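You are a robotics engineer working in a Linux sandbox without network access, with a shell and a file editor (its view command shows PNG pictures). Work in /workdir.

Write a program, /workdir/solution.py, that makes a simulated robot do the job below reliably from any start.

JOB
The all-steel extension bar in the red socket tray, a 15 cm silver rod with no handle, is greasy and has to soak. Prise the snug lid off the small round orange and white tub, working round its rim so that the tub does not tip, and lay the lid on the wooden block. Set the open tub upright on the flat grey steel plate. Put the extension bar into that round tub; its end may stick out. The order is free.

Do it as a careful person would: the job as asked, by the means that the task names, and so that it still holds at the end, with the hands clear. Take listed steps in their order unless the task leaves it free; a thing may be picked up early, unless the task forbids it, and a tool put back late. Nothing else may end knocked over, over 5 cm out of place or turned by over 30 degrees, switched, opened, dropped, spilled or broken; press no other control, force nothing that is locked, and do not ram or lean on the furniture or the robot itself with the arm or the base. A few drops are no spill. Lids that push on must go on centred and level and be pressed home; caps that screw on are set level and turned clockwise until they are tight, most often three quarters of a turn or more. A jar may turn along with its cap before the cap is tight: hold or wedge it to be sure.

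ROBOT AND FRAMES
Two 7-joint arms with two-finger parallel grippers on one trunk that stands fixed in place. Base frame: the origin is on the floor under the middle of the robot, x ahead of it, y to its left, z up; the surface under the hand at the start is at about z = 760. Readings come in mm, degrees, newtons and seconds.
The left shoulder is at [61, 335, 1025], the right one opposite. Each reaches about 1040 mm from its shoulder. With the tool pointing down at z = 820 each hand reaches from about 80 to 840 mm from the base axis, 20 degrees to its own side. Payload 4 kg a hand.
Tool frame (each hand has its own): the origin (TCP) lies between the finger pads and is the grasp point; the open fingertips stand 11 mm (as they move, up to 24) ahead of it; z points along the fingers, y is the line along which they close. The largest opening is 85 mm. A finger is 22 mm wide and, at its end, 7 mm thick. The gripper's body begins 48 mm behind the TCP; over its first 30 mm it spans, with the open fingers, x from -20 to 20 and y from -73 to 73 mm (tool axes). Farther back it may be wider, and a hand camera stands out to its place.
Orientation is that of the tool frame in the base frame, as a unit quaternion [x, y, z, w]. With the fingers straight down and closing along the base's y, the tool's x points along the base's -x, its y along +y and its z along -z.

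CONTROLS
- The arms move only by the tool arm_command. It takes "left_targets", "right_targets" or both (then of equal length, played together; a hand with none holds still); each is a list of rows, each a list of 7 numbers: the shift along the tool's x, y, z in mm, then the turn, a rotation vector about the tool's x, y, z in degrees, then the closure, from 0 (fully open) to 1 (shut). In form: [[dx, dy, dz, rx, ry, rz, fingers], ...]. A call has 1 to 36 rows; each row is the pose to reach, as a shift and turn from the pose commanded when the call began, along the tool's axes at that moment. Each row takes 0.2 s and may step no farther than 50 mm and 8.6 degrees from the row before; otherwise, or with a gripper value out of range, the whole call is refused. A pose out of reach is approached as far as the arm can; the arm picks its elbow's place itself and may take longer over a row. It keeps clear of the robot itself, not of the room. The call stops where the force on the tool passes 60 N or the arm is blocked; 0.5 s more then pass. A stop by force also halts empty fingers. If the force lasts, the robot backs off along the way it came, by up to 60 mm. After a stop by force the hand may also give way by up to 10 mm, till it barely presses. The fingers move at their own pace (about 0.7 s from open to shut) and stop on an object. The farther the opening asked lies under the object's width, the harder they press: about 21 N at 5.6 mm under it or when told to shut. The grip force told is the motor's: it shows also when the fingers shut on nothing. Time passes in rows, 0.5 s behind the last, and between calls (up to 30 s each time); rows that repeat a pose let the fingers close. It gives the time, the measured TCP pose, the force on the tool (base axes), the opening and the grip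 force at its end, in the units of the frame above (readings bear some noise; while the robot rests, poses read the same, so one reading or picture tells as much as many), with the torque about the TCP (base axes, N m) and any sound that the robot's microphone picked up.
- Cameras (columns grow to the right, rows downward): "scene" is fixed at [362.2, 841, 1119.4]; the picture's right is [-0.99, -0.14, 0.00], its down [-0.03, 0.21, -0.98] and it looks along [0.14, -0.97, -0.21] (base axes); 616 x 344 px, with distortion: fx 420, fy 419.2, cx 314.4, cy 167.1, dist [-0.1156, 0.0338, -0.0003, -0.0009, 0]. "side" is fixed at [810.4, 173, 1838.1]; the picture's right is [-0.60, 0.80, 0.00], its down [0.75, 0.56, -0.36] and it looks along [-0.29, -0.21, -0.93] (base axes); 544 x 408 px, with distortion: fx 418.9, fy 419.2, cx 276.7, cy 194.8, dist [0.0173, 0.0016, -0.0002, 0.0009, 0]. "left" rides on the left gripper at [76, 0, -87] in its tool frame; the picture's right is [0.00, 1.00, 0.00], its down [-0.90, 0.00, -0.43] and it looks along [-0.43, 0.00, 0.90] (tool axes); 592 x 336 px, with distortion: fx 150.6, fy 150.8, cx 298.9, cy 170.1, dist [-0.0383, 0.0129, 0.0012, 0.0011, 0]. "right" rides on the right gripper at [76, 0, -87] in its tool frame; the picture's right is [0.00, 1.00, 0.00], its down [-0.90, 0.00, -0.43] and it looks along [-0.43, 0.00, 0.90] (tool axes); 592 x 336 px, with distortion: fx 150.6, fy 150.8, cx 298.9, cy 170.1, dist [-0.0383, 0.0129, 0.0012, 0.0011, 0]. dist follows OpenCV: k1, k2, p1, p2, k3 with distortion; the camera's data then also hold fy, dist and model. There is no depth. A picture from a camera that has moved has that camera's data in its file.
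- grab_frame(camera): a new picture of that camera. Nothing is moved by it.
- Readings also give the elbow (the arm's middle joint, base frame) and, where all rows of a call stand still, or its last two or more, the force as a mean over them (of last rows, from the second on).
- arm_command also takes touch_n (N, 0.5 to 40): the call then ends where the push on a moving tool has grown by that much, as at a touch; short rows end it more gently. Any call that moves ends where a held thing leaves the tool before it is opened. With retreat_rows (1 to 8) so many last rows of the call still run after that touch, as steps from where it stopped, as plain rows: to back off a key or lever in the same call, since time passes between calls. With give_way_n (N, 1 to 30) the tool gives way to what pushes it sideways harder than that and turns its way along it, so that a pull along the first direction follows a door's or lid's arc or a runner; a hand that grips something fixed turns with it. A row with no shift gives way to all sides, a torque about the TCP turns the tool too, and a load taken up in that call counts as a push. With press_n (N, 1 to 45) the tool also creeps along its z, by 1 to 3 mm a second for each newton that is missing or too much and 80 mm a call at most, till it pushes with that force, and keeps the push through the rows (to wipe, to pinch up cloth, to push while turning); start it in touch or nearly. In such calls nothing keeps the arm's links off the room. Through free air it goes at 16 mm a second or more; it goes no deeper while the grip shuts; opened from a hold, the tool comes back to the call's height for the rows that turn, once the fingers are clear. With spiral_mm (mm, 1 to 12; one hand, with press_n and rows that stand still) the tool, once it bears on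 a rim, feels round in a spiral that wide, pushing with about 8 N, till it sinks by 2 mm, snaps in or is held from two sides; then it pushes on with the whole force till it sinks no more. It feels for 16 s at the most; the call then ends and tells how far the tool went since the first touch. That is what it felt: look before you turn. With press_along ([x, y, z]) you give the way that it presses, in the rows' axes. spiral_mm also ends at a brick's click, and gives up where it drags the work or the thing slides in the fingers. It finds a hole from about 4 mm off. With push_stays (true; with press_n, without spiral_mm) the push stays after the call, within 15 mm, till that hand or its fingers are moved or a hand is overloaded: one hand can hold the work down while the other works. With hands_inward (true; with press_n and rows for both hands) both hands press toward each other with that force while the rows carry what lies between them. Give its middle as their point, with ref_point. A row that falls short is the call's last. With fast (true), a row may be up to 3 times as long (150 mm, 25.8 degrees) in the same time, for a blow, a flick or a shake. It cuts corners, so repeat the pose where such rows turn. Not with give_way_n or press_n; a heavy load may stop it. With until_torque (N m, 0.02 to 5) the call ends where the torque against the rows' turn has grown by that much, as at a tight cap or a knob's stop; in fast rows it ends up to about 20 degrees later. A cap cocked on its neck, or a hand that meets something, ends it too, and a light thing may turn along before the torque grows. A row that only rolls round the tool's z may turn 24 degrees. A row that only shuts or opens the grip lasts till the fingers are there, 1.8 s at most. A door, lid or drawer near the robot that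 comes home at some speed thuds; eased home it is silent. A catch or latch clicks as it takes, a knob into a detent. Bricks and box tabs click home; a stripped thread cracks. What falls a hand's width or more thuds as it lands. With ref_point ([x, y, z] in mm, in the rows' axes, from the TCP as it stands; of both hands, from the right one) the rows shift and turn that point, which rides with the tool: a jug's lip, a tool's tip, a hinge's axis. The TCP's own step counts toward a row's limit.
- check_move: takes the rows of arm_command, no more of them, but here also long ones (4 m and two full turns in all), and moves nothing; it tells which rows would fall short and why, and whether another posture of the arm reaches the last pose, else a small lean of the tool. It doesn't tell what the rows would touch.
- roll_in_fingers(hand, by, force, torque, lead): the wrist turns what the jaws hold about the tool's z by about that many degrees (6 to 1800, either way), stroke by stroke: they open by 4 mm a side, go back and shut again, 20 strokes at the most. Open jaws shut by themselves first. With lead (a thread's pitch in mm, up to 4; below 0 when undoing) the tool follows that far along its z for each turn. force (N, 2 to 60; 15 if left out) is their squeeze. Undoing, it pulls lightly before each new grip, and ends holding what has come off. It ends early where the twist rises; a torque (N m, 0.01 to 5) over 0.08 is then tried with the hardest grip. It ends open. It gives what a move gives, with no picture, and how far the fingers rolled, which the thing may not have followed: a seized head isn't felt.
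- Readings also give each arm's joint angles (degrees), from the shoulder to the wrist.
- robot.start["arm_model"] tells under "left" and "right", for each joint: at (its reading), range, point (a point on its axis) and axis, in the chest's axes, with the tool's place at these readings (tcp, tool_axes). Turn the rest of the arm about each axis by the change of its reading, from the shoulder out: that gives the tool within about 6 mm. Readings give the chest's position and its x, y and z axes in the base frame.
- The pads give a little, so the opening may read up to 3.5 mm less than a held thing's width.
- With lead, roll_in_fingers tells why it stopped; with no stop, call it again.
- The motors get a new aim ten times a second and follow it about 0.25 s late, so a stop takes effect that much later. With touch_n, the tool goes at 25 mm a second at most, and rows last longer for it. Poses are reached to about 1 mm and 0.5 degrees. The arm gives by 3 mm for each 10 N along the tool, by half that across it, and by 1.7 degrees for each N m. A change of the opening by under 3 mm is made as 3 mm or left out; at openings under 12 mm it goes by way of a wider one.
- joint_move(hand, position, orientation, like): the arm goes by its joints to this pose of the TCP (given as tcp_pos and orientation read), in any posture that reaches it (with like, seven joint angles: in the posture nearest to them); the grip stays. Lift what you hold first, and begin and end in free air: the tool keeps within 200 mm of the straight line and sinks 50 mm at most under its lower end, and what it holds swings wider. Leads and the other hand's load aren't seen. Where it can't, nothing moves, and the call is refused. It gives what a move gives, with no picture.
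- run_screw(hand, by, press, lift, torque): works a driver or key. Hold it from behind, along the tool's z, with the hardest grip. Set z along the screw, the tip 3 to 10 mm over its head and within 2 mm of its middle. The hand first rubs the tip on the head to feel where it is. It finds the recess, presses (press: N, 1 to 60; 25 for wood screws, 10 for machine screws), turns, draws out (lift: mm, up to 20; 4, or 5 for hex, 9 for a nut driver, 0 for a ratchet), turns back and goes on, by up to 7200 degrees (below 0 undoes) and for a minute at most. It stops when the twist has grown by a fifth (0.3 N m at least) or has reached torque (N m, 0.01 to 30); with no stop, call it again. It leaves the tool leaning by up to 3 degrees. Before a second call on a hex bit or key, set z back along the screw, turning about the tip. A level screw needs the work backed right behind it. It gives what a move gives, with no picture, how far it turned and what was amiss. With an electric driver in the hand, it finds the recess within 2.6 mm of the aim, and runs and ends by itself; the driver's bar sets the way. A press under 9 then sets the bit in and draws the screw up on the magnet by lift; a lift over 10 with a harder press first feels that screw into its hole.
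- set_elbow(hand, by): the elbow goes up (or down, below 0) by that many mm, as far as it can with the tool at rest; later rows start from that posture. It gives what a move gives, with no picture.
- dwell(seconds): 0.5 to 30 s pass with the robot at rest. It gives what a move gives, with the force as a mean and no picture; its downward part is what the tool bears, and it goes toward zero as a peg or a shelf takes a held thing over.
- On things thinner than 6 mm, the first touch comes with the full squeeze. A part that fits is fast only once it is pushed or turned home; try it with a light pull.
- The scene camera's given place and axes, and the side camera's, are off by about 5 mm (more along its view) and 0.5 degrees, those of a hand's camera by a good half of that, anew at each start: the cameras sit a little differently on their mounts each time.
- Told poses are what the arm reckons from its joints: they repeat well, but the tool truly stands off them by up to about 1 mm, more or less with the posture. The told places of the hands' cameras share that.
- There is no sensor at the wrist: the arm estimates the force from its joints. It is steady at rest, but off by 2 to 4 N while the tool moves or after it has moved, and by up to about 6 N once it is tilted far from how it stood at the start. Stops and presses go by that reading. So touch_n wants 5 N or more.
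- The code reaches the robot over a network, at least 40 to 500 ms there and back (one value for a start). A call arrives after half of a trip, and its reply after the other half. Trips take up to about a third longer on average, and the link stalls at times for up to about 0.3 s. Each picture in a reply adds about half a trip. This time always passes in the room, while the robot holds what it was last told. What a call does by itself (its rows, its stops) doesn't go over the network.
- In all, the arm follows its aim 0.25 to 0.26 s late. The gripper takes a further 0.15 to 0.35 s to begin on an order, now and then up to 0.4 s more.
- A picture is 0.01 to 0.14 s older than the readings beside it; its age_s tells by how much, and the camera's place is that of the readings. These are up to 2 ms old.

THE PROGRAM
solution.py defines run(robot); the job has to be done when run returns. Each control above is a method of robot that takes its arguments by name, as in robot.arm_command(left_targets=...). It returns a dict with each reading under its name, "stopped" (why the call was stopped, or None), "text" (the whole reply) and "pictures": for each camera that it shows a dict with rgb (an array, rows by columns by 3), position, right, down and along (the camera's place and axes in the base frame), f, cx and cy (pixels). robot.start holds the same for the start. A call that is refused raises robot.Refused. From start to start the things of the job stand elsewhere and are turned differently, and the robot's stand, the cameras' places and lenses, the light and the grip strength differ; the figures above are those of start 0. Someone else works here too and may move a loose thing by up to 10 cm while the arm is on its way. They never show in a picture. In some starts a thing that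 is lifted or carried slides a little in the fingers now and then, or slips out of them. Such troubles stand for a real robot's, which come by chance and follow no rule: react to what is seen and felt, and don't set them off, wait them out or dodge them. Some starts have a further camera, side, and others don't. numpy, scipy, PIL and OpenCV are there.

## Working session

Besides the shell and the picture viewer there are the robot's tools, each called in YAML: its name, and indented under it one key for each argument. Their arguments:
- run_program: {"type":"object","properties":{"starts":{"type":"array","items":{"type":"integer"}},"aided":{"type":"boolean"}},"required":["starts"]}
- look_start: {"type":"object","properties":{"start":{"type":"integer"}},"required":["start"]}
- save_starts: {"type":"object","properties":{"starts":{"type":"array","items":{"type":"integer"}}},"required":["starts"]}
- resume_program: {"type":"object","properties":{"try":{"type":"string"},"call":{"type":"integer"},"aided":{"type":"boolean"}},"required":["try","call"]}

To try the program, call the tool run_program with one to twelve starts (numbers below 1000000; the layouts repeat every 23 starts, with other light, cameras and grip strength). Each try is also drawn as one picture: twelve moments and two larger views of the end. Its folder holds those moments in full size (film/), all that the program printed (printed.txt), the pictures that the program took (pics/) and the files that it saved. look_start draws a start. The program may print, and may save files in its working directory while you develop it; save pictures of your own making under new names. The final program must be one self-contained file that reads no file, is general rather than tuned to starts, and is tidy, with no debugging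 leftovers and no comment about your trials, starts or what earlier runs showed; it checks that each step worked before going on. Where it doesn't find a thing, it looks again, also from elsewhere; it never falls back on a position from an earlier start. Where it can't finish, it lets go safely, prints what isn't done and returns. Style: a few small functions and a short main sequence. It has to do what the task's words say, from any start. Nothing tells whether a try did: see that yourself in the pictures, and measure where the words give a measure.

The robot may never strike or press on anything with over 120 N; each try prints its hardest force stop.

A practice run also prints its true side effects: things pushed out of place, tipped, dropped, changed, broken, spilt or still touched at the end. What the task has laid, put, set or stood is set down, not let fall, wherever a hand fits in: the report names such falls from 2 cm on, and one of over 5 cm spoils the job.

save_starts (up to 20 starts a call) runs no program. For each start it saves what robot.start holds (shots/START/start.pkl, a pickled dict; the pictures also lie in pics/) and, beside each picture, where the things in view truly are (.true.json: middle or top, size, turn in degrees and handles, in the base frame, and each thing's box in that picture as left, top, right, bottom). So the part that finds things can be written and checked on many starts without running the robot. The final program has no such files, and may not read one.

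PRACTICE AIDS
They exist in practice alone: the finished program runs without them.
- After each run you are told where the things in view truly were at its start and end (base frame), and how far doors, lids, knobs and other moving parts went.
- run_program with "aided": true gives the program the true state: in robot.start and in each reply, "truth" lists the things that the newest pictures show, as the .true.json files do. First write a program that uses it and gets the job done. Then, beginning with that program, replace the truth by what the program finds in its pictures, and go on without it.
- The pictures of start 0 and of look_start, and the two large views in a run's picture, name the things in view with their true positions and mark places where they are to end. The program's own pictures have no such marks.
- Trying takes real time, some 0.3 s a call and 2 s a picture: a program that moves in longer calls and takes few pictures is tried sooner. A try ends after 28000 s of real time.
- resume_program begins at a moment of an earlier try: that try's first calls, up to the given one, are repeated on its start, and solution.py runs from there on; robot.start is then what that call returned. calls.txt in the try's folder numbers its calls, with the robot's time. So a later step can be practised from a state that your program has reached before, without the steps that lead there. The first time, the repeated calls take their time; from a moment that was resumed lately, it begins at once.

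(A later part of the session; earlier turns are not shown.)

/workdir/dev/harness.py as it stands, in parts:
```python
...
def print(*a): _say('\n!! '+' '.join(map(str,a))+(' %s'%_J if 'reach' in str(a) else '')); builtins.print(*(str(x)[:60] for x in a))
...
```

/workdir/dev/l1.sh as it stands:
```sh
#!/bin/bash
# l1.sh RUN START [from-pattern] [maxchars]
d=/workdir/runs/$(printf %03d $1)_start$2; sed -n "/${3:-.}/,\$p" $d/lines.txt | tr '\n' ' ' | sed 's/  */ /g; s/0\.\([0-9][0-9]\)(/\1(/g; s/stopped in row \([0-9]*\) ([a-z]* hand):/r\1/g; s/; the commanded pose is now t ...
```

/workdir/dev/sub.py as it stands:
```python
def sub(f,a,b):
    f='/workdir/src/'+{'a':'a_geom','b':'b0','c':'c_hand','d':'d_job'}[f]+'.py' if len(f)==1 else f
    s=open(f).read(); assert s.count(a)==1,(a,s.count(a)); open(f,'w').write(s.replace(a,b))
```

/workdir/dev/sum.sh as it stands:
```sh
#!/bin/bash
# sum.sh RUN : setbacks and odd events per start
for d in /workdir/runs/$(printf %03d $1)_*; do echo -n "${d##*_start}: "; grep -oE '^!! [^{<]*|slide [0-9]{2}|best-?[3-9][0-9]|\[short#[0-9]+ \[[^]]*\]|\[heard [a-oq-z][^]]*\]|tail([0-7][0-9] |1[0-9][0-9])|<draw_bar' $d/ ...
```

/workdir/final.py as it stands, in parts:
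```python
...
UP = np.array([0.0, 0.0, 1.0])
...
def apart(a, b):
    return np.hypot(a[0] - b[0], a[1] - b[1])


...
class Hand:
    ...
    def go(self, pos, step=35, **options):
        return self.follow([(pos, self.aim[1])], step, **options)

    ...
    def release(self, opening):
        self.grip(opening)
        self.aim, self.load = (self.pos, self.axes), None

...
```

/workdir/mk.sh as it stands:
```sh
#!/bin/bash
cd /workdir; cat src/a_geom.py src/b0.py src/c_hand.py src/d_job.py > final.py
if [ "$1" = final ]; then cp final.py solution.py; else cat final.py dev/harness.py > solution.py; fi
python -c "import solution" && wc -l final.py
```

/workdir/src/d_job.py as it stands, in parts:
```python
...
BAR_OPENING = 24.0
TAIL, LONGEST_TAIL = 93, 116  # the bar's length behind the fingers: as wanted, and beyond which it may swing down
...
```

```bash
cd /workdir && dev/l1.sh 50 129
```

```text
<bar_to_tub #3 231s> tub0:77(-2,0^34) bar2:86(6,-5) bar3:83(1,-2) <grip_bar #13 242s> bar4:83(6,-2) bar5:83(5,-4) fix z772 s0 err[-7 -1 -1] opts96 best-62 tail138 op 11.3 [13, 65, 1, 45, 18, 58, 115] <draw_bar #25 258s> {bar 808,-260,773 t0} <bar_to_tub #28 264s> tub7:85(-1,0^34) bar9:83(-1,0) bar10:86(2,-1) <grip_bar #38 275s> bar11:83(6,-1) bar12:84(3,-2) fix z772 s0 err[-4 -1 -1] opts96 best25 tail100 op 11.3 [12, 70, 8, 33, 0, 71, 125] <dip_bar #50 290s> {bar 808,-260,844 t0} {bar 506,-159,966 t10} tub14:82(-2,-1^34) {bar 425,-73,976 t57} {bar 426,-73,865 t54} [stop#57 r25 the force on the tool change] {bar 432,-73,857 t47} <bar_to_tub #59 308s> tub15:82(-1,0^34) !! [True, True] calls 65 checks 15 
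```

```bash
cd /workdir && python - <<'EOF'
import sys; sys.path.insert(0,'dev')
from sub import sub
sub('d','''    right.go(right.pos + right.axes @ along * (length - TAIL) + UP * 2, 5, strict=False, touch_n=10)
    right.release(BAR_OPENING)
''','''    start = right.pos
    right.go(start + right.axes @ along * (length - TAIL) + UP * 2, 5, strict=False, touch_n=10)
    right.release(BAR_OPENING)
    if apart(right.pos, start) < 10:
        right.balked.append(start)
''')
sub('d','right.balked.append(held)','right.balked.append(pos)')
sub('d','60 * sum(apart(held, place) < 10','60 * sum(apart(pos, place) < 10')
EOF
./mk.sh; rm -rf src_bak_044; cp -r src src_bak_051
```

```text
945 final.py
```

run_program:
  starts: [163,164,165,166,167,168,169,170,171,172,173,174]

```text
start 163: the program ran to its end; ended at 293 s after 145 calls; force stops 0; side effects: none; picture: runs/051_start163/film.png
truly, at the start (base frame, mm): lid middle [304.0, -48.0, 848.0], turned 106.0 degrees; oak bench block middle [320.0, 288.0, 790.0], turned 28.0 degrees; hand cleaner tub middle [304.0, -48.0, 805.0], turned 106.0 degrees; surface plate middle [333.0, -267.0, 777.0], turned -86.0 degrees; extension bar middle [790.0, -130.0, 773.0], turned -180.0 degrees; castor wheel middle [610.0, 220.0, 816.0], turned 89.0 degrees; drive socket middle [640.0, -153.0, 786.0], turned 90.0 degrees; grey tub middle [760.0, 220.0, 840.0], turned 90.0 degrees; drive socket middle [670.0, -189.0, 786.0], turned 90.0 degrees
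truly, at the end (base frame, mm): lid middle [321.0, 293.0, 825.0], turned 87.0 degrees; oak bench block middle [320.0, 288.0, 790.0], turned 28.0 degrees; hand cleaner tub middle [333.0, -268.0, 839.0], turned 106.0 degrees; surface plate middle [333.0, -267.0, 777.0], turned -86.0 degrees; extension bar middle [321.0, -246.0, 862.0], turned 119.0 degrees
Done.

start 164: the program ran to its end; ended at 279 s after 142 calls; force stops 0; side effects: none; picture: runs/051_start164/film.png
truly, at the start (base frame, mm): lid middle [610.0, 249.0, 848.0], turned -146.0 degrees; oak bench block middle [704.0, 399.0, 790.0], turned 52.0 degrees; hand cleaner tub middle [610.0, 249.0, 805.0], turned -146.0 degrees; surface plate middle [335.0, -6.0, 777.0], turned -11.0 degrees; extension bar middle [749.0, -226.0, 773.0], turned 135.0 degrees; drive socket middle [627.0, -137.0, 786.0], turned 45.0 degrees; drive socket middle [623.0, -183.0, 786.0], turned 45.0 degrees; drive socket middle [619.0, -230.0, 786.0], turned 45.0 degrees; drive socket middle [691.0, -200.0, 785.0], turned 45.0 degrees
truly, at the end (base frame, mm): lid middle [704.0, 398.0, 825.0], turned -36.0 degrees; oak bench block middle [704.0, 399.0, 790.0], turned 52.0 degrees; hand cleaner tub middle [332.0, -6.0, 839.0], turned -148.0 degrees; surface plate middle [335.0, -6.0, 777.0], turned -11.0 degrees; extension bar middle [320.0, 15.0, 862.0], turned 120.0 degrees
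Done.

start 165: the program ran to its end; ended at 318 s after 169 calls; force stops 0; side effects: none; picture: runs/051_start165/film.png
truly, at the start (base frame, mm): lid middle [522.0, 221.0, 848.0], turned -130.0 degrees; oak bench block middle [671.0, 373.0, 790.0], turned -132.0 degrees; hand cleaner tub middle [522.0, 221.0, 805.0], turned -130.0 degrees; surface plate middle [415.0, 69.0, 777.0], turned 136.0 degrees; extension bar middle [785.0, -191.0, 773.0], turned 135.0 degrees; drive socket middle [663.0, -101.0, 786.0], turned 45.0 degrees; drive socket middle [658.0, -148.0, 786.0], turned 45.0 degrees; drive socket middle [654.0, -195.0, 786.0], turned 45.0 degrees
truly, at the end (base frame, mm): lid middle [662.0, 373.0, 825.0], turned -36.0 degrees; oak bench block middle [671.0, 373.0, 790.0], turned -132.0 degrees; hand cleaner tub middle [415.0, 67.0, 839.0], turned -131.0 degrees; surface plate middle [415.0, 69.0, 777.0], turned 136.0 degrees; extension bar middle [401.0, 87.0, 862.0], turned 118.0 degrees
Setback: the left hand was stopped (stopped in row 6 (left hand): the
Done.

start 166: the program ran to its end; ended at 423 s after 237 calls; force stops 0; side effects: none; picture: runs/051_start166/film.png
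truly, at the start (base frame, mm): lid middle [624.0, 148.0, 848.0], turned 67.0 degrees; oak bench block middle [727.0, 346.0, 790.0], turned -28.0 degrees; hand cleaner tub middle [624.0, 148.0, 805.0], turned 67.0 degrees; surface plate middle [344.0, -66.0, 777.0], turned -134.0 degrees; extension bar middle [749.0, -297.0, 773.0], turned 135.0 degrees; drive socket middle [627.0, -207.0, 786.0], turned 45.0 degrees; drive socket middle [623.0, -254.0, 786.0], turned 45.0 degrees; drive socket middle [619.0, -301.0, 786.0], turned 45.0 degrees; drive socket middle [691.0, -271.0, 785.0], turned 45.0 degrees; drive socket middle [687.0, -318.0, 785.0], turned 45.0 degrees; drive socket middle [682.0, -364.0, 784.0], turned 45.0 degrees; socket tray middle [735.0, -283.0, 782.0], turned 45.0 degrees
truly, at the end (base frame, mm): lid middle [735.0, 339.0, 825.0], turned 96.0 degrees; oak bench block middle [727.0, 346.0, 790.0], turned -28.0 degrees; hand cleaner tub middle [344.0, -64.0, 839.0], turned 71.0 degrees; surface plate middle [344.0, -66.0, 777.0], turned -134.0 degrees; extension bar middle [332.0, -42.0, 862.0], turned 120.0 degrees
Setback: the fingers met something
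Setback: the right hand was stopped (stopped in row 5 (right hand): t
Setback: the right hand was stopped (stopped in row 5 (right hand): t
Done.

start 167: the program ran to its end; ended at 295 s after 148 calls; force stops 0; side effects: none; picture: runs/051_start167/film.png
truly, at the start (base frame, mm): lid middle [520.0, 147.0, 848.0], turned 62.0 degrees; oak bench block middle [682.0, 254.0, 790.0], turned -23.0 degrees; hand cleaner tub middle [520.0, 147.0, 805.0], turned 62.0 degrees; surface plate middle [359.0, 52.0, 777.0], turned -134.0 degrees; extension bar middle [785.0, -191.0, 773.0], turned 135.0 degrees; drive socket middle [658.0, -148.0, 786.0], turned 45.0 degrees; drive socket middle [654.0, -195.0, 786.0], turned 45.0 degrees; drive socket middle [663.0, -101.0, 786.0], turned 45.0 degrees; drive socket middle [726.0, -165.0, 785.0], turned 45.0 degrees; drive socket middle [722.0, -212.0, 785.0], turned 45.0 degrees; drive socket middle [718.0, -258.0, 784.0], turned 45.0 degrees
truly, at the end (base frame, mm): lid middle [682.0, 257.0, 825.0], turned 81.0 degrees; oak bench block middle [682.0, 254.0, 790.0], turned -23.0 degrees; hand cleaner tub middle [359.0, 55.0, 839.0], turned 61.0 degrees; surface plate middle [359.0, 52.0, 777.0], turned -134.0 degrees; extension bar middle [345.0, 75.0, 862.0], turned 120.0 degrees
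Done.

start 168: the program ran to its end; ended at 258 s after 152 calls; force stops 0; side effects: none; picture: runs/051_start168/film.png
truly, at the start (base frame, mm): lid middle [523.0, 237.0, 848.0], turned 112.0 degrees; oak bench block middle [758.0, 300.0, 790.0], turned 48.0 degrees; hand cleaner tub middle [523.0, 237.0, 805.0], turned 112.0 degrees; surface plate middle [438.0, 38.0, 777.0], turned -30.0 degrees; extension bar middle [749.0, -226.0, 773.0], turned 135.0 degrees; drive socket middle [627.0, -137.0, 786.0], turned 45.0 degrees; drive socket middle [623.0, -183.0, 786.0], turned 45.0 degrees; drive socket middle [619.0, -230.0, 786.0], turned 45.0 degrees
truly, at the end (base frame, mm): lid middle [756.0, 300.0, 825.0], turned -126.0 degrees; oak bench block middle [758.0, 300.0, 790.0], turned 48.0 degrees; hand cleaner tub middle [437.0, 36.0, 839.0], turned 115.0 degrees; surface plate middle [438.0, 38.0, 777.0], turned -30.0 degrees; extension bar middle [421.0, 54.0, 862.0], turned 120.0 degrees
Done.

start 169: the program ran to its end; ended at 299 s after 151 calls; force stops 0; side effects: none; picture: runs/051_start169/film.png
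truly, at the start (base frame, mm): lid middle [534.0, 131.0, 848.0], turned 67.0 degrees; oak bench block middle [665.0, 348.0, 790.0], turned -6.0 degrees; hand cleaner tub middle [534.0, 131.0, 805.0], turned 67.0 degrees; surface plate middle [352.0, 20.0, 777.0], turned -145.0 degrees; extension bar middle [785.0, -191.0, 773.0], turned 135.0 degrees; drive socket middle [663.0, -101.0, 786.0], turned 45.0 degrees; drive socket middle [658.0, -148.0, 786.0], turned 45.0 degrees; drive socket middle [654.0, -195.0, 786.0], turned 45.0 degrees; drive socket middle [726.0, -165.0, 785.0], turned 45.0 degrees; drive socket middle [722.0, -212.0, 785.0], turned 45.0 degrees; drive socket middle [718.0, -258.0, 784.0], turned 45.0 degrees
truly, at the end (base frame, mm): lid middle [664.0, 349.0, 825.0], turned 117.0 degrees; oak bench block middle [665.0, 348.0, 790.0], turned -6.0 degrees; hand cleaner tub middle [350.0, 21.0, 839.0], turned 67.0 degrees; surface plate middle [352.0, 20.0, 777.0], turned -145.0 degrees; extension bar middle [337.0, 41.0, 862.0], turned 119.0 degrees
Done.

start 170: the program ran to its end; ended at 301 s after 152 calls; force stops 0; side effects: none; picture: runs/051_start170/film.png
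truly, at the start (base frame, mm): lid middle [545.0, 200.0, 848.0], turned 155.0 degrees; oak bench block middle [692.0, 302.0, 790.0], turned -24.0 degrees; hand cleaner tub middle [545.0, 200.0, 805.0], turned 155.0 degrees; surface plate middle [344.0, 1.0, 777.0], turned -173.0 degrees; extension bar middle [749.0, -226.0, 773.0], turned 135.0 degrees; drive socket middle [627.0, -137.0, 786.0], turned 45.0 degrees; drive socket middle [623.0, -183.0, 786.0], turned 45.0 degrees; drive socket middle [619.0, -230.0, 786.0], turned 45.0 degrees; drive socket middle [691.0, -200.0, 785.0], turned 45.0 degrees; drive socket middle [687.0, -247.0, 785.0], turned 45.0 degrees; drive socket middle [682.0, -294.0, 784.0], turned 45.0 degrees
truly, at the end (base frame, mm): lid middle [689.0, 306.0, 825.0], turned 176.0 degrees; oak bench block middle [692.0, 302.0, 790.0], turned -24.0 degrees; hand cleaner tub middle [342.0, 1.0, 839.0], turned 155.0 degrees; surface plate middle [344.0, 1.0, 777.0], turned -173.0 degrees; extension bar middle [328.0, 22.0, 863.0], turned 120.0 degrees
Done.

start 171: the program ran to its end; ended at 260 s after 148 calls; force stops 0; side effects: none; picture: runs/051_start171/film.png
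truly, at the start (base frame, mm): lid middle [561.0, 149.0, 848.0], turned -175.0 degrees; oak bench block middle [738.0, 238.0, 790.0], turned 134.0 degrees; hand cleaner tub middle [561.0, 149.0, 805.0], turned -175.0 degrees; surface plate middle [423.0, -26.0, 777.0], turned -32.0 degrees; extension bar middle [785.0, -262.0, 773.0], turned 135.0 degrees; drive socket middle [663.0, -172.0, 786.0], turned 45.0 degrees; drive socket middle [658.0, -219.0, 786.0], turned 45.0 degrees; drive socket middle [654.0, -265.0, 786.0], turned 45.0 degrees; drive socket middle [726.0, -236.0, 785.0], turned 45.0 degrees; drive socket middle [722.0, -282.0, 785.0], turned 45.0 degrees
truly, at the end (base frame, mm): lid middle [737.0, 240.0, 825.0], turned -146.0 degrees; oak bench block middle [738.0, 238.0, 790.0], turned 134.0 degrees; hand cleaner tub middle [423.0, -28.0, 839.0], turned -172.0 degrees; surface plate middle [423.0, -26.0, 777.0], turned -32.0 degrees; extension bar middle [410.0, -8.0, 862.0], turned 119.0 degrees
Done.

start 172: the program ran to its end; ended at 373 s after 186 calls; force stops 0; side effects: none; picture: runs/051_start172/film.png
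truly, at the start (base frame, mm): lid middle [462.0, 74.0, 848.0], turned 42.0 degrees; oak bench block middle [689.0, 361.0, 790.0], turned 118.0 degrees; hand cleaner tub middle [462.0, 74.0, 805.0], turned 42.0 degrees; surface plate middle [351.0, -119.0, 777.0], turned 135.0 degrees; extension bar middle [714.0, -262.0, 773.0], turned 135.0 degrees; drive socket middle [588.0, -218.0, 786.0], turned 45.0 degrees; drive socket middle [592.0, -172.0, 786.0], turned 45.0 degrees; drive socket middle [583.0, -265.0, 786.0], turned 45.0 degrees; drive socket middle [655.0, -235.0, 785.0], turned 45.0 degrees; drive socket middle [651.0, -282.0, 785.0], turned 45.0 degrees; drive socket middle [647.0, -329.0, 784.0], turned 45.0 degrees
truly, at the end (base frame, mm): lid middle [687.0, 359.0, 825.0], turned 95.0 degrees; oak bench block middle [689.0, 361.0, 790.0], turned 118.0 degrees; hand cleaner tub middle [350.0, -115.0, 839.0], turned 37.0 degrees; surface plate middle [351.0, -119.0, 777.0], turned 135.0 degrees; extension bar middle [337.0, -95.0, 862.0], turned 120.0 degrees
Setback: the left hand was stopped (stopped in row 4 (left hand): the
Setback: the tub has moved
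Done.

start 173: the program ran to its end; ended at 253 s after 152 calls; force stops 0; side effects: none; picture: runs/051_start173/film.png
truly, at the start (base frame, mm): lid middle [486.0, 100.0, 848.0], turned -39.0 degrees; oak bench block middle [665.0, 241.0, 790.0], turned -11.0 degrees; hand cleaner tub middle [486.0, 100.0, 805.0], turned -39.0 degrees; surface plate middle [376.0, -48.0, 777.0], turned 110.0 degrees; extension bar middle [785.0, -262.0, 773.0], turned 135.0 degrees; drive socket middle [658.0, -219.0, 786.0], turned 45.0 degrees; drive socket middle [663.0, -172.0, 786.0], turned 45.0 degrees
truly, at the end (base frame, mm): lid middle [663.0, 242.0, 825.0], turned 1.0 degrees; oak bench block middle [665.0, 241.0, 790.0], turned -11.0 degrees; hand cleaner tub middle [378.0, -51.0, 839.0], turned -37.0 degrees; surface plate middle [376.0, -48.0, 777.0], turned 110.0 degrees; extension bar middle [366.0, -32.0, 861.0], turned 120.0 degrees
Done.

start 174: the program ran to its end; ended at 309 s after 178 calls; force stops 0; side effects: none; picture: runs/051_start174/film.png
truly, at the start (base frame, mm): lid middle [501.0, 117.0, 848.0], turned 166.0 degrees; oak bench block middle [641.0, 249.0, 790.0], turned 8.0 degrees; hand cleaner tub middle [501.0, 117.0, 805.0], turned 166.0 degrees; surface plate middle [419.0, -18.0, 777.0], turned -33.0 degrees; extension bar middle [749.0, -226.0, 773.0], turned 135.0 degrees; drive socket middle [623.0, -183.0, 786.0], turned 45.0 degrees; drive socket middle [619.0, -230.0, 786.0], turned 45.0 degrees; drive socket middle [627.0, -137.0, 786.0], turned 45.0 degrees; drive socket middle [691.0, -200.0, 785.0], turned 45.0 degrees; drive socket middle [687.0, -247.0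, 785.0], turned 45.0 degrees; drive socket middle [682.0, -294.0, 784.0], turned 45.0 degrees; socket tray middle [735.0, -212.0, 782.0], turned 45.0 degrees
truly, at the end (base frame, mm): lid middle [642.0, 248.0, 825.0], turned -144.0 degrees; oak bench block middle [641.0, 249.0, 790.0], turned 8.0 degrees; hand cleaner tub middle [419.0, -21.0, 839.0], turned 167.0 degrees; surface plate middle [419.0, -18.0, 777.0], turned -33.0 degrees; extension bar middle [408.0, -1.0, 861.0], turned 121.0 degrees
Done.
```

```bash
cd /workdir && dev/sum.sh 51
```

```text
163: Done. calls 145 checks 32|
164: Done. calls 142 checks 30|
165: slide 12|left r6 slip|Done. calls 169 checks 36|
166: [short#130 [3. 3. 8.]|the fingers met something [short#131 [-2. -3. -8.] time_s: 253.9 left_|best57|tail132|<draw_bar|tail100|right r5 slip|tail104|right r5 slip|tail104|Done. calls 237 checks 53|
167: Done. calls 148 checks 31|
168: Done. calls 152 checks 32|
169: Done. calls 151 checks 31|
170: Done. calls 152 checks 32|
171: Done. calls 148 checks 30|
172: left r4 slip|the tub has moved |Done. calls 186 checks 40|
173: Done. calls 152 checks 32|
174: tail138|<draw_bar|Done. calls 178 checks 37|
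```

```bash
cd /workdir && python - <<'EOF'
import re,ast
s=open('final.py').read(); t=ast.parse(s)
names=[n.name for n in ast.walk(t) if isinstance(n,(ast.FunctionDef,ast.ClassDef))]+[x.id for n in t.body if isinstance(n,ast.Assign) for tg in n.targets for x in ast.walk(tg) if isinstance(x,ast.Name)]
print('used once:',[n for n in names if len(re.findall(r'\b'+n+r'\b',s))<2])
print('longest:',sorted(((n.end_lineno-n.lineno+1,n.name) for n in ast.walk(t) if isinstance(n,ast.FunctionDef)),reverse=True)[:6])
print(re.findall(r'open\(|pickle|truth|print\(.*',s), max(map(len,s.splitlines())))
EOF
sed -n '/^def seek/,/^def stayed/p' src/d_job.py; sed -n '/^def grip_bar/,/^def withdraw/p' src/d_job.py
```

```text
used once: ['run']
longest: [(23, 'dip_bar'), (21, 'prise'), (21, 'lay_lid'), (21, 'calibrate'), (20, 'set_tub'), (19, 'grip_wall')]
['print("Setback:", trouble)', 'print("Not done: " + ", ".join(goal for _, goal in steps) if steps else "Done.")'] 119
def seek(hand, hands, name, distance=230):
    """A close look at a thing; if it is not where it was, a search of the bench."""
    things, guess = hand.things, hand.things[name]
    for outlook in (*OUTLOOKS, None):
        for _ in range(3):
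            if guess.score < 0.72 and not among(guess.foot, things):
                break
            note(things, name, guess)
            view = hand.look_at(guess.foot + UP * KINDS[name].size[2], distance)
            floors = [PLATE[2] * over(guess.foot, things, "plate")] if name == "tub" else None
            found = locate([view], name, guess.foot, floors=floors)
            if apart(found.foot, guess.foot) < 30 and note(things, name, found):
                return found
            if found.score < KINDS[name].enough * 0.7:
                break
            guess = found
        require(outlook, f"the {name} is not to be found")
        guess = search(overview(hands, outlook), name, things)


def stayed(view, name, things, tolerance):
def grip_bar(right, guess):
    """Grip the bar; returns where it is held and its direction, in the tool frame, and its tail's length."""
    right.grip(BAR_OPENING)
    pos, held, along = right.travel(grip_options(right, *fix_bar(right, guess)), "the bar")
    if not right.go(pos, 8, strict=False, touch_n=10) and right.pos[2] > pos[2] + 4:
        right.balked.append(pos)
        raise Setback("the fingers met something")
    right.grip(0)
    length = tail_length(right.look(), held, along)
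    held, along = right.axes.T @ (held - pos) * [1, 0, 1], right.axes.T @ along
    right.take("bar", [(*held - along * (length - reach), 10) for reach in range(5, int(BAR_LENGTH), 20)])
    require(8 < right.opening < 20 and length > 62, "the bar is not well in the fingers")
    return held, along, length


def draw_bar(right, along, length):
    """Slide a bar that is held by an end along its length, till its middle lies where the fingers have room."""
    start = right.pos
    right.go(start + right.axes @ along * (length - TAIL) + UP * 2, 5, strict=False, touch_n=10)
    right.release(BAR_OPENING)
    if apart(right.pos, start) < 10:
        right.balked.append(start)


def dip_bar(right, held, along, length):
    """Carry the bar to the tub, lower it aslant till its end touches the floor, and let go."""
    right.go(right.pos + UP * 70, 10)
    for _ in range(3):
        tub = right.things["tub"].foot
        view = right.look_at(tub + UP * TUB_HEIGHT, 190, (135, 120, 150, 180, 90))
        if stayed(view, "tub", right.things, 5):
            break
    else:
        raise Setback("the tub is not where it was")
    options, pitch = [], np.degrees(np.arccos(55 / max(length, TAIL)) + np.arcsin(along[2]))
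    for side in (120, 135, 105, 150, 90, 165, 180, 75, 60):
        axes = upright(side, pitch)
        pos = tub - heading(side) * 22 + UP * 9 - axes @ (held - along * length)
        if right.clearance(pos + UP * 20, axes, ignore=["tub"]) > 10:
            options.append((pos + UP * 105, axes, [(pos, axes), (pos - axes[:, 2] * 70, axes)], pos))
    pos = right.travel(options, "into the tub")
    for force in (6, 8):
        if right.holding and right.pos[2] > pos[2] + 45:
            require(not right.go(pos - UP * 30, 5, strict=False, touch_n=force), "the bar touched nothing")
    require(right.holding and right.pos[2] < pos[2] + 45, "the bar did not go down into the tub")
    right.release(BAR_OPENING)
    right.go(right.pos - right.axes[:, 2] * 70, 10)


def bar_shows(view, tub):
    """Whether something narrow hides a piece of the paste along the tub's wall."""
    def blemish(radius):
        rings = heading(np.arange(0.0, 360, 3)) * (radius + np.arange(-5, 6, 2))[:, None, None]
        ring = view.sample(tub + UP * (TUB_HEIGHT - PASTE_DEPTH) + rings)[:3].mean(1)
        return np.nanmax(abs(ring - (np.roll(ring, 8, 1) + np.roll(ring, -8, 1)) / 2).sum(0))

    return blemish(35) > 0.45 or blemish(41) > 0.85


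def bar_to_tub(left, right):
    """One go at the bar; true if it is in the tub."""
    hands = (left, right)
    left.park()
    tub = seek(right, hands, "tub", 180)
    if bar_shows(right.look(), tub.foot):
        return True
    held, along, length = grip_bar(right, seek(right, hands, "bar"))
    if length > LONGEST_TAIL:
        draw_bar(right, along, length)
    else:
        dip_bar(right, held, along, length)
    return False


# ---------------------------------------------------------------- the job

def withdraw(*hands):
```

```bash
cd /workdir && cat mk.sh && ./mk.sh final && wc -l solution.py final.py && cmp solution.py final.py && echo same
```

```text
#!/bin/bash
cd /workdir; cat src/a_geom.py src/b0.py src/c_hand.py src/d_job.py > final.py
if [ "$1" = final ]; then cp final.py solution.py; else cat final.py dev/harness.py > solution.py; fi
python -c "import solution" && wc -l final.py
945 final.py
  945 solution.py
  945 final.py
 1890 total
same
```

```bash
cd /workdir && sed -n 1,480p final.py
```

```text
"""Prise the lid off the tub, lay it on the block, set the tub on the plate, put the bar in the tub."""
from collections import namedtuple
from itertools import product

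import cv2
import numpy as np
from scipy.spatial.transform import Rotation

# Lengths are in mm, angles in degrees, places in the base frame.
BENCH = 760.0
TUB_RADIUS, TUB_HEIGHT, PASTE_RADIUS, PASTE_DEPTH = 55.0, 89.0, 52.0, 31.0
LID_RADIUS, LID_HEIGHT, LID_SEAT, LABEL_RADIUS = 59.0, 10.0, 83.0, 41.0
BAR_LENGTH, BAR_WIDTH, BAR_RISE, TRAY_FLOOR = 150.0, 12.5, 8.0, 4.0
BLOCK, PLATE, TRAY, BIN = (160, 80, 60), (150, 100, 34), (480, 240, 48), (500, 340, 160)
WIDEST, AJAR, HALF_FINGER = 85.3, 30.0, 11.0
CAMERA = np.array([76.0, 0.0, -87.0])
PARK, PARK_JOINTS = (430.0, 500.0, 1140.0), [-24.0, 12.5, 0.0, 75.0, 0.0, 92.5, 114.0]
UP = np.array([0.0, 0.0, 1.0])

Thing = namedtuple("Thing", "score foot yaw")


class Setback(Exception):
    """A step did not go as it should."""


def require(condition, complaint):
    if not condition:
        raise Setback(complaint)


def cheapest_first(costed):
    return [option for _, option in sorted(costed, key=lambda pair: pair[0])]


# ---------------------------------------------------------------- geometry

def heading(degrees):
    a = np.radians(degrees)
    return np.stack([np.cos(a), np.sin(a), np.zeros_like(a)], -1)


def bearing(vector):
    return np.degrees(np.arctan2(vector[1], vector[0]))


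def wrap(degrees, period=360):
    return (degrees + period / 2) % period - period / 2


def at(point, z):
    return np.array([point[0], point[1], z], float)


def apart(a, b):
    return np.hypot(a[0] - b[0], a[1] - b[1])


def ramp(value, low, high):
    return np.clip((value - low) / (high - low), 0, 1)


def turn(vector):
    return Rotation.from_rotvec(vector, degrees=True).as_matrix()


def upright(camera_side, lean=0.0):
    """Tool axes for fingers down, the camera on the given side, the fingers swung that way by lean."""
    x = heading(camera_side)
    return np.column_stack([x, np.cross(-UP, x), -UP]) @ turn([0, lean, 0])


def sideways(side, pitch):
    """Tool axes for a hand that comes from the given side, one finger above the other."""
    return upright(side - 90) @ turn([pitch - 90, 0, 0])


def fingertip(opening):
    """How far the fingertips stand ahead of the TCP."""
    return np.sqrt(57.15 ** 2 - (opening / 2 - 5.7) ** 2) - 32.7


def hand_balls(opening):
    """The hand and wrist as balls: x, y, z in the tool frame, and radius."""
    return [(0, 0, -110, 45), (0, 0, -170, 48), (0, 0, -240, 50), (0, 0, -310, 70),
            (*CAMERA, 26), (65, 0, -160, 40), (-50, 0, -110, 28)] + [
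        (0, side * y, z, radius) for side in (-1, 1)
        for y, z, radius in ((44 + opening / 10, -62, 22), (opening / 2 + 12, -18, 16), (opening / 2 + 3, 14, 10))]


# ---------------------------------------------------------------- pictures

class View:
    """A hand camera's picture with the fingers blanked out.

    Its channels are log brightness, redness, yellowness, and how much greyer a narrow thing is than its ground.
    """

    def __init__(self, picture, hand):
        self.lens, self.tool, self.hand = picture, hand.axes, hand
        self.axes = np.column_stack([picture["right"], picture["down"], picture["along"]])
        red, green, blue = (np.log(picture["rgb"] + 12.0) - hand.cast).transpose(2, 0, 1)
        ground = cv2.morphologyEx(cv2.GaussianBlur(red - green, (0, 0), 1), cv2.MORPH_CLOSE, np.ones((21, 21)))
        ground = np.minimum(ground, 0.45)
        steel = np.clip((ground - red + green) / np.maximum(0.8 * ground, 0.08), 0, 1)
        self.image = np.dstack([green, red - green, green - blue, steel]).astype(np.float32)
        gap, tip = hand.opening / 2, fingertip(hand.opening) + 2
        finger = [(x, y, z) for x in (-13, 14) for y, z in (
            (gap - 1, tip), (gap + 11, tip), (50 + gap * 0.7, -38), (70, -75), (gap, -50))]
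        for part in (finger, np.multiply(finger, (1, -1, 1)), list(product((-30, 21), (-45, 45), (-47, -75)))):
            self.blank(hand.pos + np.array(part) @ self.tool.T)

    @property
    def pos(self):
        return self.lens["position"] + self.tool @ self.hand.mount

    def project(self, points):
        local = (points - self.pos) @ self.axes
        x, y = np.moveaxis(local[..., :2] / np.maximum(local[..., 2:], 1e-3), -1, 0).clip(-4, 4)
        k1, k2, p1, p2, k3 = self.lens["dist"]
        r2 = np.minimum(x * x + y * y, 6)
        gain = 1 + r2 * (k1 + r2 * (k2 + r2 * k3))
        return (self.lens["cx"] + self.lens["f"] * (x * gain + 2 * p1 * x * y + p2 * (r2 + 2 * x * x)),
                self.lens["cy"] + self.lens["fy"] * (y * gain + p1 * (r2 + 2 * y * y) + 2 * p2 * x * y))

    def blank(self, corners):
        outline = cv2.convexHull(np.int32(np.column_stack(self.project(corners))))
        cv2.fillConvexPoly(self.image, outline, (np.nan,) * 4)

    def sample(self, points):
        """The channels at a table of points; nan where a point is out of sight."""
        u, v = np.float32(self.project(points))
        return cv2.remap(self.image, u, v, cv2.INTER_LINEAR, borderValue=(np.nan,) * 4).transpose(2, 0, 1)


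def colour_cast(picture):
    logs = np.log(picture["rgb"].reshape(-1, 3) + 12.0)
    return np.median(logs[logs.min(1) >= np.median(logs.min(1))], axis=0)


def grid(count, cell):
    steps = np.arange(-count, count + 1) * cell
    return np.stack([*np.meshgrid(steps, steps), np.zeros((len(steps),) * 2)], -1)


def from_circle(points, radius):
    return np.hypot(points[..., 0], points[..., 1]) - radius


def from_box(points, size):
    return np.max(abs(points[..., :2]) - np.array(size[:2]) / 2, axis=-1)


def sunk(points, eye, depth):
    """Where the lines of sight through the points are at that depth under them."""
    return points + (points - eye) * depth / eye[2]


def from_solid(points, eye, size):
    return np.min([from_box(sunk(points, eye, depth), size) for depth in np.linspace(0, size[2], 9)], axis=0)


# A pattern tells, for points on a thing's top plane, the shade to expect there and where it counts.

def lid_pattern(points, eye, cell):
    r = from_circle(points, 0)
    return ramp(r - LABEL_RADIUS, -cell, cell) * ramp(r - LID_RADIUS, cell, -cell), r < LID_RADIUS + 7


def tub_pattern(points, eye, cell):
    gap = np.maximum(from_circle(points, TUB_RADIUS - 2), from_circle(sunk(points, eye, PASTE_DEPTH), PASTE_RADIUS))
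    return ramp(gap, cell, -cell), gap < 14


def plate_pattern(points, eye, cell):
    gap = from_solid(points, eye, PLATE)
    return 0.7 * ramp(gap, -cell, cell) + ramp(from_circle(points, 0), 42, 22), gap < 16


def bar_pattern(points, eye, cell):
    """Narrower than the bar, whose flanks mirror the tray."""
    return ramp(from_box(points, (BAR_LENGTH, 9)), cell, -cell), from_box(points, (BAR_LENGTH + 50, 20)) < 0


def box_pattern(size):
    def pattern(points, eye, cell):
        gap = from_solid(points, eye, size)
        return ramp(gap, cell, -cell), gap < size[1] / 8 + 10
    return pattern


def orange(light, red, yellow, steel):
    return np.clip(np.minimum(2 * yellow, red + yellow), -0.1, 0.6)


def wooden(light, red, yellow, steel):
    return np.clip(yellow - 2 * np.maximum(red - 0.3 - 0.1 * yellow, 0), -0.05, 0.25) * 2


def rusty(light, red, yellow, steel):
    return np.clip(red, 0, 0.2) * 4


def steely(light, red, yellow, steel):
    return steel / 2


def reddish(light, red, yellow, steel):
    return np.clip(red - yellow, 0.15, 0.4) * 2


def bluish(light, red, yellow, steel):
    return np.clip(-red - yellow, 0, 0.15) * 4


# floors: the heights over the bench on which the thing may stand; enough: the fit that counts as found.
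Kind = namedtuple("Kind", "pattern shade size floors cell turns enough")
KINDS = {
    "lid": Kind(lid_pattern, orange, (118, 118, LID_HEIGHT), (LID_SEAT, BLOCK[2], 0), 4, 1, 0.55),
    "tub": Kind(tub_pattern, orange, (110, 110, TUB_HEIGHT), (0, PLATE[2]), 5, 1, 0.7),
    "bar": Kind(bar_pattern, steely, (BAR_LENGTH, BAR_WIDTH, BAR_RISE), (TRAY_FLOOR, TRAY[2] - 8), 3, 60, 0.58),
    "block": Kind(box_pattern(BLOCK), wooden, BLOCK, (0,), 6, 12, 0.55),
    "plate": Kind(plate_pattern, rusty, PLATE, (0,), 6, 12, 0.45),
    "tray": Kind(box_pattern(TRAY), reddish, TRAY, (0,), 12, 18, 0.5),
    "bin": Kind(box_pattern(BIN), bluish, BIN, (0,), 14, 18, 0.4)}


def correlate(shade, model, window):
    """How well the model fits the shade at each place, and what share of its window is in sight there."""
    seen, shade, window = np.float32(np.isfinite(shade)), np.nan_to_num(shade), window / window.sum()
    share, s, ss, m, mm, sm = (
        cv2.matchTemplate(np.float32(image), np.float32(window * model ** power), cv2.TM_CCORR)
        for image, power in ((seen, 0), (shade, 0), (shade ** 2, 0), (seen, 1), (seen, 2), (shade, 1)))
    n = np.maximum(share, 1e-3)
    return (sm - s * m / n) / np.sqrt((abs(ss - s * s / n) + 0.004 * n) * (abs(mm - m * m / n) + 0.002)), share


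def scan(views, kind, foot, reach, yaw, cell):
    """Where, within reach of a place, a thing turned by yaw fits the views best."""
    top, axes = foot + UP * kind.size[2], turn(UP * yaw)
    span, rim = int(reach // cell), int((0.65 * kind.size[0] + kind.size[2] * (kind.turns > 1)) // cell)
    fits, weights, places = 0, 0, grid(span, cell)
    for view in views:
        shade = kind.shade(*view.sample(top + grid(span + rim, cell) @ axes.T))
        fit, share = correlate(shade, *kind.pattern(grid(rim, cell), (view.pos - top) @ axes, cell))
        fits, weights = fits + fit * ramp(share, 0.25, 0.8), weights + ramp(share, 0.25, 0.8)
    score = np.where(from_circle(places, reach) <= 0, fits / np.maximum(weights, 0.5 + weights / 2), -1)
    near = from_circle(places - places.reshape(-1, 3)[score.argmax()], 3 * cell) < 0
    peak = np.maximum(score - score.max() + 0.01, 0) * near
    return Thing(score.max(), foot + axes @ np.tensordot(peak, places, 2) / peak.sum(), yaw)


def best(things):
    return max(things, key=lambda thing: thing.score)


def locate(views, name, around, reach=130, floors=None):
    """A rough search for a thing, then finer ones."""
    kind = KINDS[name]
    step = 180 / kind.turns
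    found = best(scan(views, kind, at(around, BENCH + floor), reach, step * k, kind.cell)
                 for floor in floors or kind.floors for k in range(kind.turns))
    for shrink in (2, 4):
        yaws = found.yaw + step / shrink ** 2 * np.arange(-2, 3) if kind.turns > 1 else [0]
        found = best([scan(views, kind, found.foot, 10 * kind.cell / shrink, yaw, kind.cell / shrink) for yaw in yaws])
    return found


# ---------------------------------------------------------------- the hands

# What a hand carries: its name, its shape as balls in the tool frame, and the pose it was taken from.
Load = namedtuple("Load", "name balls source")


class Hand:
    """One arm with its gripper and camera, moved by poses (place, axes) in the base frame."""

    def __init__(self, robot, name, things):
        self.robot, self.name, self.things, self.reply = robot, name, things, robot.start
        self.side = 1 if name == "left" else -1
        self.shoulder = np.array([61.0, 335.0 * self.side, 1025.0])
        model = robot.start["arm_model"][name]
        self.roll_sense = np.sign(np.dot(model["axis"][6], model["tool_axes"][2]))
        self.cast, self.mount = colour_cast(robot.start["pictures"][name]), np.zeros(3)
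        self.aim, self.asked, self.heard = (self.pos, self.axes), self.opening, ""
        self.load, self.balked = None, []

    pos = property(lambda self: np.array(self.reply[self.name + "_tcp_pos"]))
    axes = property(lambda self: Rotation.from_quat(self.reply[self.name + "_orientation"]).as_matrix())
    opening = property(lambda self: self.reply[self.name + "_opening"])
    joints = property(lambda self: self.reply[self.name + "_joint angles"])
    holding = property(lambda self: self.asked == 0 and self.opening > 2.5)

    def rows(self, poses, step, swing):
        """Steps through the poses; a pose may add the opening to reach there."""
        rows, (here, axes), opening = [], self.aim, self.asked
        for there, goal, *wanted in poses:
            spin = Rotation.from_matrix(axes.T @ goal).as_rotvec(degrees=True)
            count = int(max(np.linalg.norm(there - here) / step, np.linalg.norm(spin) / swing)) + 1
            wanted = wanted[0] if wanted else opening
            rows += [(here + (there - here) * share, axes @ turn(spin * share), opening + (wanted - opening) * share)
                     for share in np.arange(1, count + 1) / count]
            here, axes, opening = there, goal, wanted
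        return rows

    def targets(self, rows):
        (origin, base), last, targets = self.aim, np.zeros(3), []
        for pos, axes, opening in rows:
            spin = Rotation.from_matrix(base.T @ axes).as_rotvec(degrees=True)
            around = spin * (1 - 360 / max(np.linalg.norm(spin), 1e-6))
            last = min(spin, around, key=lambda vector: np.linalg.norm(vector - last))
            targets.append(np.r_[base.T @ (pos - origin), last, np.clip(1 - opening / WIDEST, 0, 1)].tolist())
        return {self.name + "_targets": targets}

    def stretch(self, pos, axes):
        """The distance from the shoulder to the wrist."""
        return np.linalg.norm(pos - 310 * axes[:, 2] - self.shoulder)

    def strain(self, pos, axes):
        """A cost that grows as the arm nears its full length."""
        return 2 * max(self.stretch(pos, axes) - 670, 0)

    def reaches(self, poses):
        rows = self.rows(poses, 300, 31)
        return (len(rows) <= 36 and all(240 < self.stretch(pos, axes) < 740 for pos, axes, _ in rows)
                and "short" not in self.robot.check_move(**self.targets(rows))["text"])

    def clearance(self, pos, axes, ignore=()):
        """The smallest gap between the hand with its load and the bench or the things on it."""
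        balls = np.array(hand_balls(self.asked) + (self.load.balls if self.load else []))
        centres = pos + balls[:, :3] @ axes.T
        gaps = [centres[:, 2] - BENCH]
        for name in self.things.keys() - {"bar", self.load and self.load.name, *ignore}:
            thing, size = self.things[name], KINDS[name].size
            local = (centres - thing.foot) @ turn(UP * thing.yaw)
            beside = from_circle(local, size[0] / 2) if KINDS[name].turns == 1 else from_box(local, size)
            gaps.append(np.hypot(np.maximum(beside, 0), np.maximum(local[:, 2] - size[2], 0)))
        return np.min(np.array(gaps) - balls[:, 3])

    def follow(self, poses, step=35, swing=7.5, strict=True, **options):
        """Move through the poses and tell whether the move ran to its end; if strict, it has to."""
        rows = self.rows(poses, step, swing)
        for part in np.array_split(np.arange(len(rows)), len(rows) // (21 if step > 20 else 36) + 1):
            self.reply = self.robot.arm_command(**self.targets([rows[i] for i in part]), **options)
            pos, axes, self.asked = rows[part[-1]]
            askew = np.degrees(Rotation.from_matrix(axes.T @ self.axes).magnitude())
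            arrived = not self.reply["stopped"] and np.linalg.norm(self.pos - pos) < 8 and askew < 5
            self.aim = (pos, axes) if arrived and self.load else (self.pos, self.axes)
            self.heard += str(self.reply.get("heard") or "")
            if not arrived:
                break
        if strict:
            require(arrived, f"the {self.name} hand was stopped ({self.reply['stopped'] or 'out of reach'})")
            require(self.holding or not self.load, f"the {self.name} hand lost what it held")
        return arrived

    def go(self, pos, step=35, **options):
        return self.follow([(pos, self.aim[1])], step, **options)

    def grip(self, opening):
        self.asked = opening
        self.reply = self.robot.arm_command(**{self.name + "_targets": [[0] * 6 + [1 - opening / WIDEST]]})

    def take(self, name, balls):
        """Count on a thing in the shut fingers."""
        require(self.holding, f"the {name} was missed")
        self.load = Load(name, balls, self.aim)

    def release(self, opening):
        self.grip(opening)
        self.aim, self.load = (self.pos, self.axes), None

    def route(self, pos, axes, then=()):
        """The lowest clear way to a pose from which the poses in then are in reach; None if there is none."""
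        here, now = self.aim
        x, y, z, w = Rotation.from_matrix(now.T @ axes).as_quat()
        roll = wrap(2 * np.degrees(np.arctan2(z, w)))
        tilt = Rotation.from_matrix(axes @ turn([0, 0, -roll]) @ now.T).as_rotvec(degrees=True)
        for way in sorted((roll, roll - np.copysign(360, roll)),
                          key=lambda way: abs(way) + 2 * abs(self.joints[6] + self.roll_sense * way)):
            for height in min(here[2], pos[2]) + np.arange(0, 301, 15) if abs(way) < 330 else []:
                start, end = at(here, max(here[2], height)), at(pos, max(pos[2], height))
                poses = [(start + (end - start) * s, turn(tilt * s) @ now @ turn([0, 0, way * s]))
                         for s in np.linspace(0, 1, 25)]
                if all(self.clearance(*pose) > (15 if self.load else 30) for pose in poses):
                    poses = poses[::4 if abs(way) > 120 else 12] + [(pos, axes)]
                    if self.reaches(poses + list(then)):
                        return poses
                    break
        return None

    def travel(self, options, what):
        """Go to the first option in reach, each (place, axes, poses to follow, label), and return its label."""
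        options = [option for option in options if 240 < self.stretch(*option[:2]) < 740]
        if abs(self.joints[0]) > 120 and not self.load:
            self.park()
        for parked in (False, True):
            for pos, axes, then, label in options if parked or self.load else options[:4]:
                poses = self.route(pos, axes, then)
                if poses:
                    self.follow(poses, 25 if self.load else 35)
                    return label
            require(not parked and not self.load, f"the {self.name} hand cannot reach {what}")
            self.park()

    def slanted(self, camera_side, lean, target):
        """Tool axes for fingers down but swung away from the shoulder, for a longer reach."""
        return turn(heading(bearing(target - self.shoulder) - 90) * lean) @ upright(camera_side)

    def look(self):
        return View(self.robot.grab_frame(camera=self.name)["pictures"][self.name], self)

    def look_at(self, target, distance, sides=(180, 135, 225, 90, 270), aside=0):
        """A picture of a place from above, the camera on one of the given sides of the hand."""
        poses = (self.slanted(side, lean, target) for lean in (0, 12, 24, 36) for side in sides)
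        self.travel(((target - axes @ (CAMERA + [0, aside, distance]), axes, (), None) for axes in poses),
                    "a place to look from")
        return self.look()

    def park(self):
        """Rise and go aside, into a posture far from all joint limits."""
        home = np.multiply(PARK, (1, self.side, 1))
        if np.linalg.norm(self.pos - home) > 10:
            inward = (home - self.pos) * [0.25, 0.25, 0]
            self.follow([(at(self.pos, max(self.pos[2], BENCH + 150)), self.axes),
                         (at(self.pos + inward, max(self.pos[2], BENCH + 290)), self.axes)], strict=False)
            self.reply = self.robot.joint_move(
                hand=self.name, position=home.tolist(), like=PARK_JOINTS,
                orientation=Rotation.from_matrix(upright(180 + 90 * self.side)).as_quat().tolist())
            self.aim = self.pos, self.axes

    def let_go(self):
        """Set down what is held where it came from, and draw the hand back."""
        if self.load and self.holding:
            pos, axes = self.load.source
            above = pos + UP * np.clip(self.pos[2] - pos[2], 30, 90)
            self.follow(self.route(above, axes) or [self.aim], 20, strict=False)
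            self.go(at(self.aim[0], pos[2]), 5, strict=False, touch_n=14)
        elif self.load:
            lost = self.things[self.load.name]
            middle = self.pos + self.axes @ np.mean(self.load.balls, axis=0)[:3]
            self.things[self.load.name] = lost._replace(foot=at(middle, lost.foot[2]))
        hemmed_in = self.load or self.clearance(*self.aim) < 30
        if self.load:
            self.release(AJAR)
        if hemmed_in:
            self.go(self.pos - self.axes[:, 2] * 50, 10, strict=False)


# ---------------------------------------------------------------- finding things

OUTLOOKS = ((330, 200, 30), (420, 120, 5), (480, 330, 20))


def overview(hands, outlook):
    """Pictures of the bench from both hands, held high."""
    x, y, lean = outlook
    for hand in hands:
        if not hand.load:
            axes = upright(180, -lean)
            hand.travel([(np.array([x, y * hand.side, BENCH + 470]) - axes @ CAMERA, axes, (), None)], "an outlook")
    return [hand.look() for hand in hands]


def note(things, name, thing):
    """Keep a find if it fits well enough, and tell whether it does."""
    if thing.score >= KINDS[name].enough:
        things[name] = thing
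    return thing.score >= KINDS[name].enough


def over(place, things, name, margin=0):
    """Whether a place is over the named thing, by a margin."""
    return from_box((place - things[name].foot) @ turn(UP * things[name].yaw), KINDS[name].size) < -margin


def among(place, things):
    """Whether a place lies among the things found; what stands farther out is unknown."""
    corners = [(thing.foot + turn(UP * thing.yaw) @ np.multiply(KINDS[name].size, (x, y, 0)))[:2]
               for name, thing in things.items() for x, y in product((-0.5, 0.5), repeat=2)]
```

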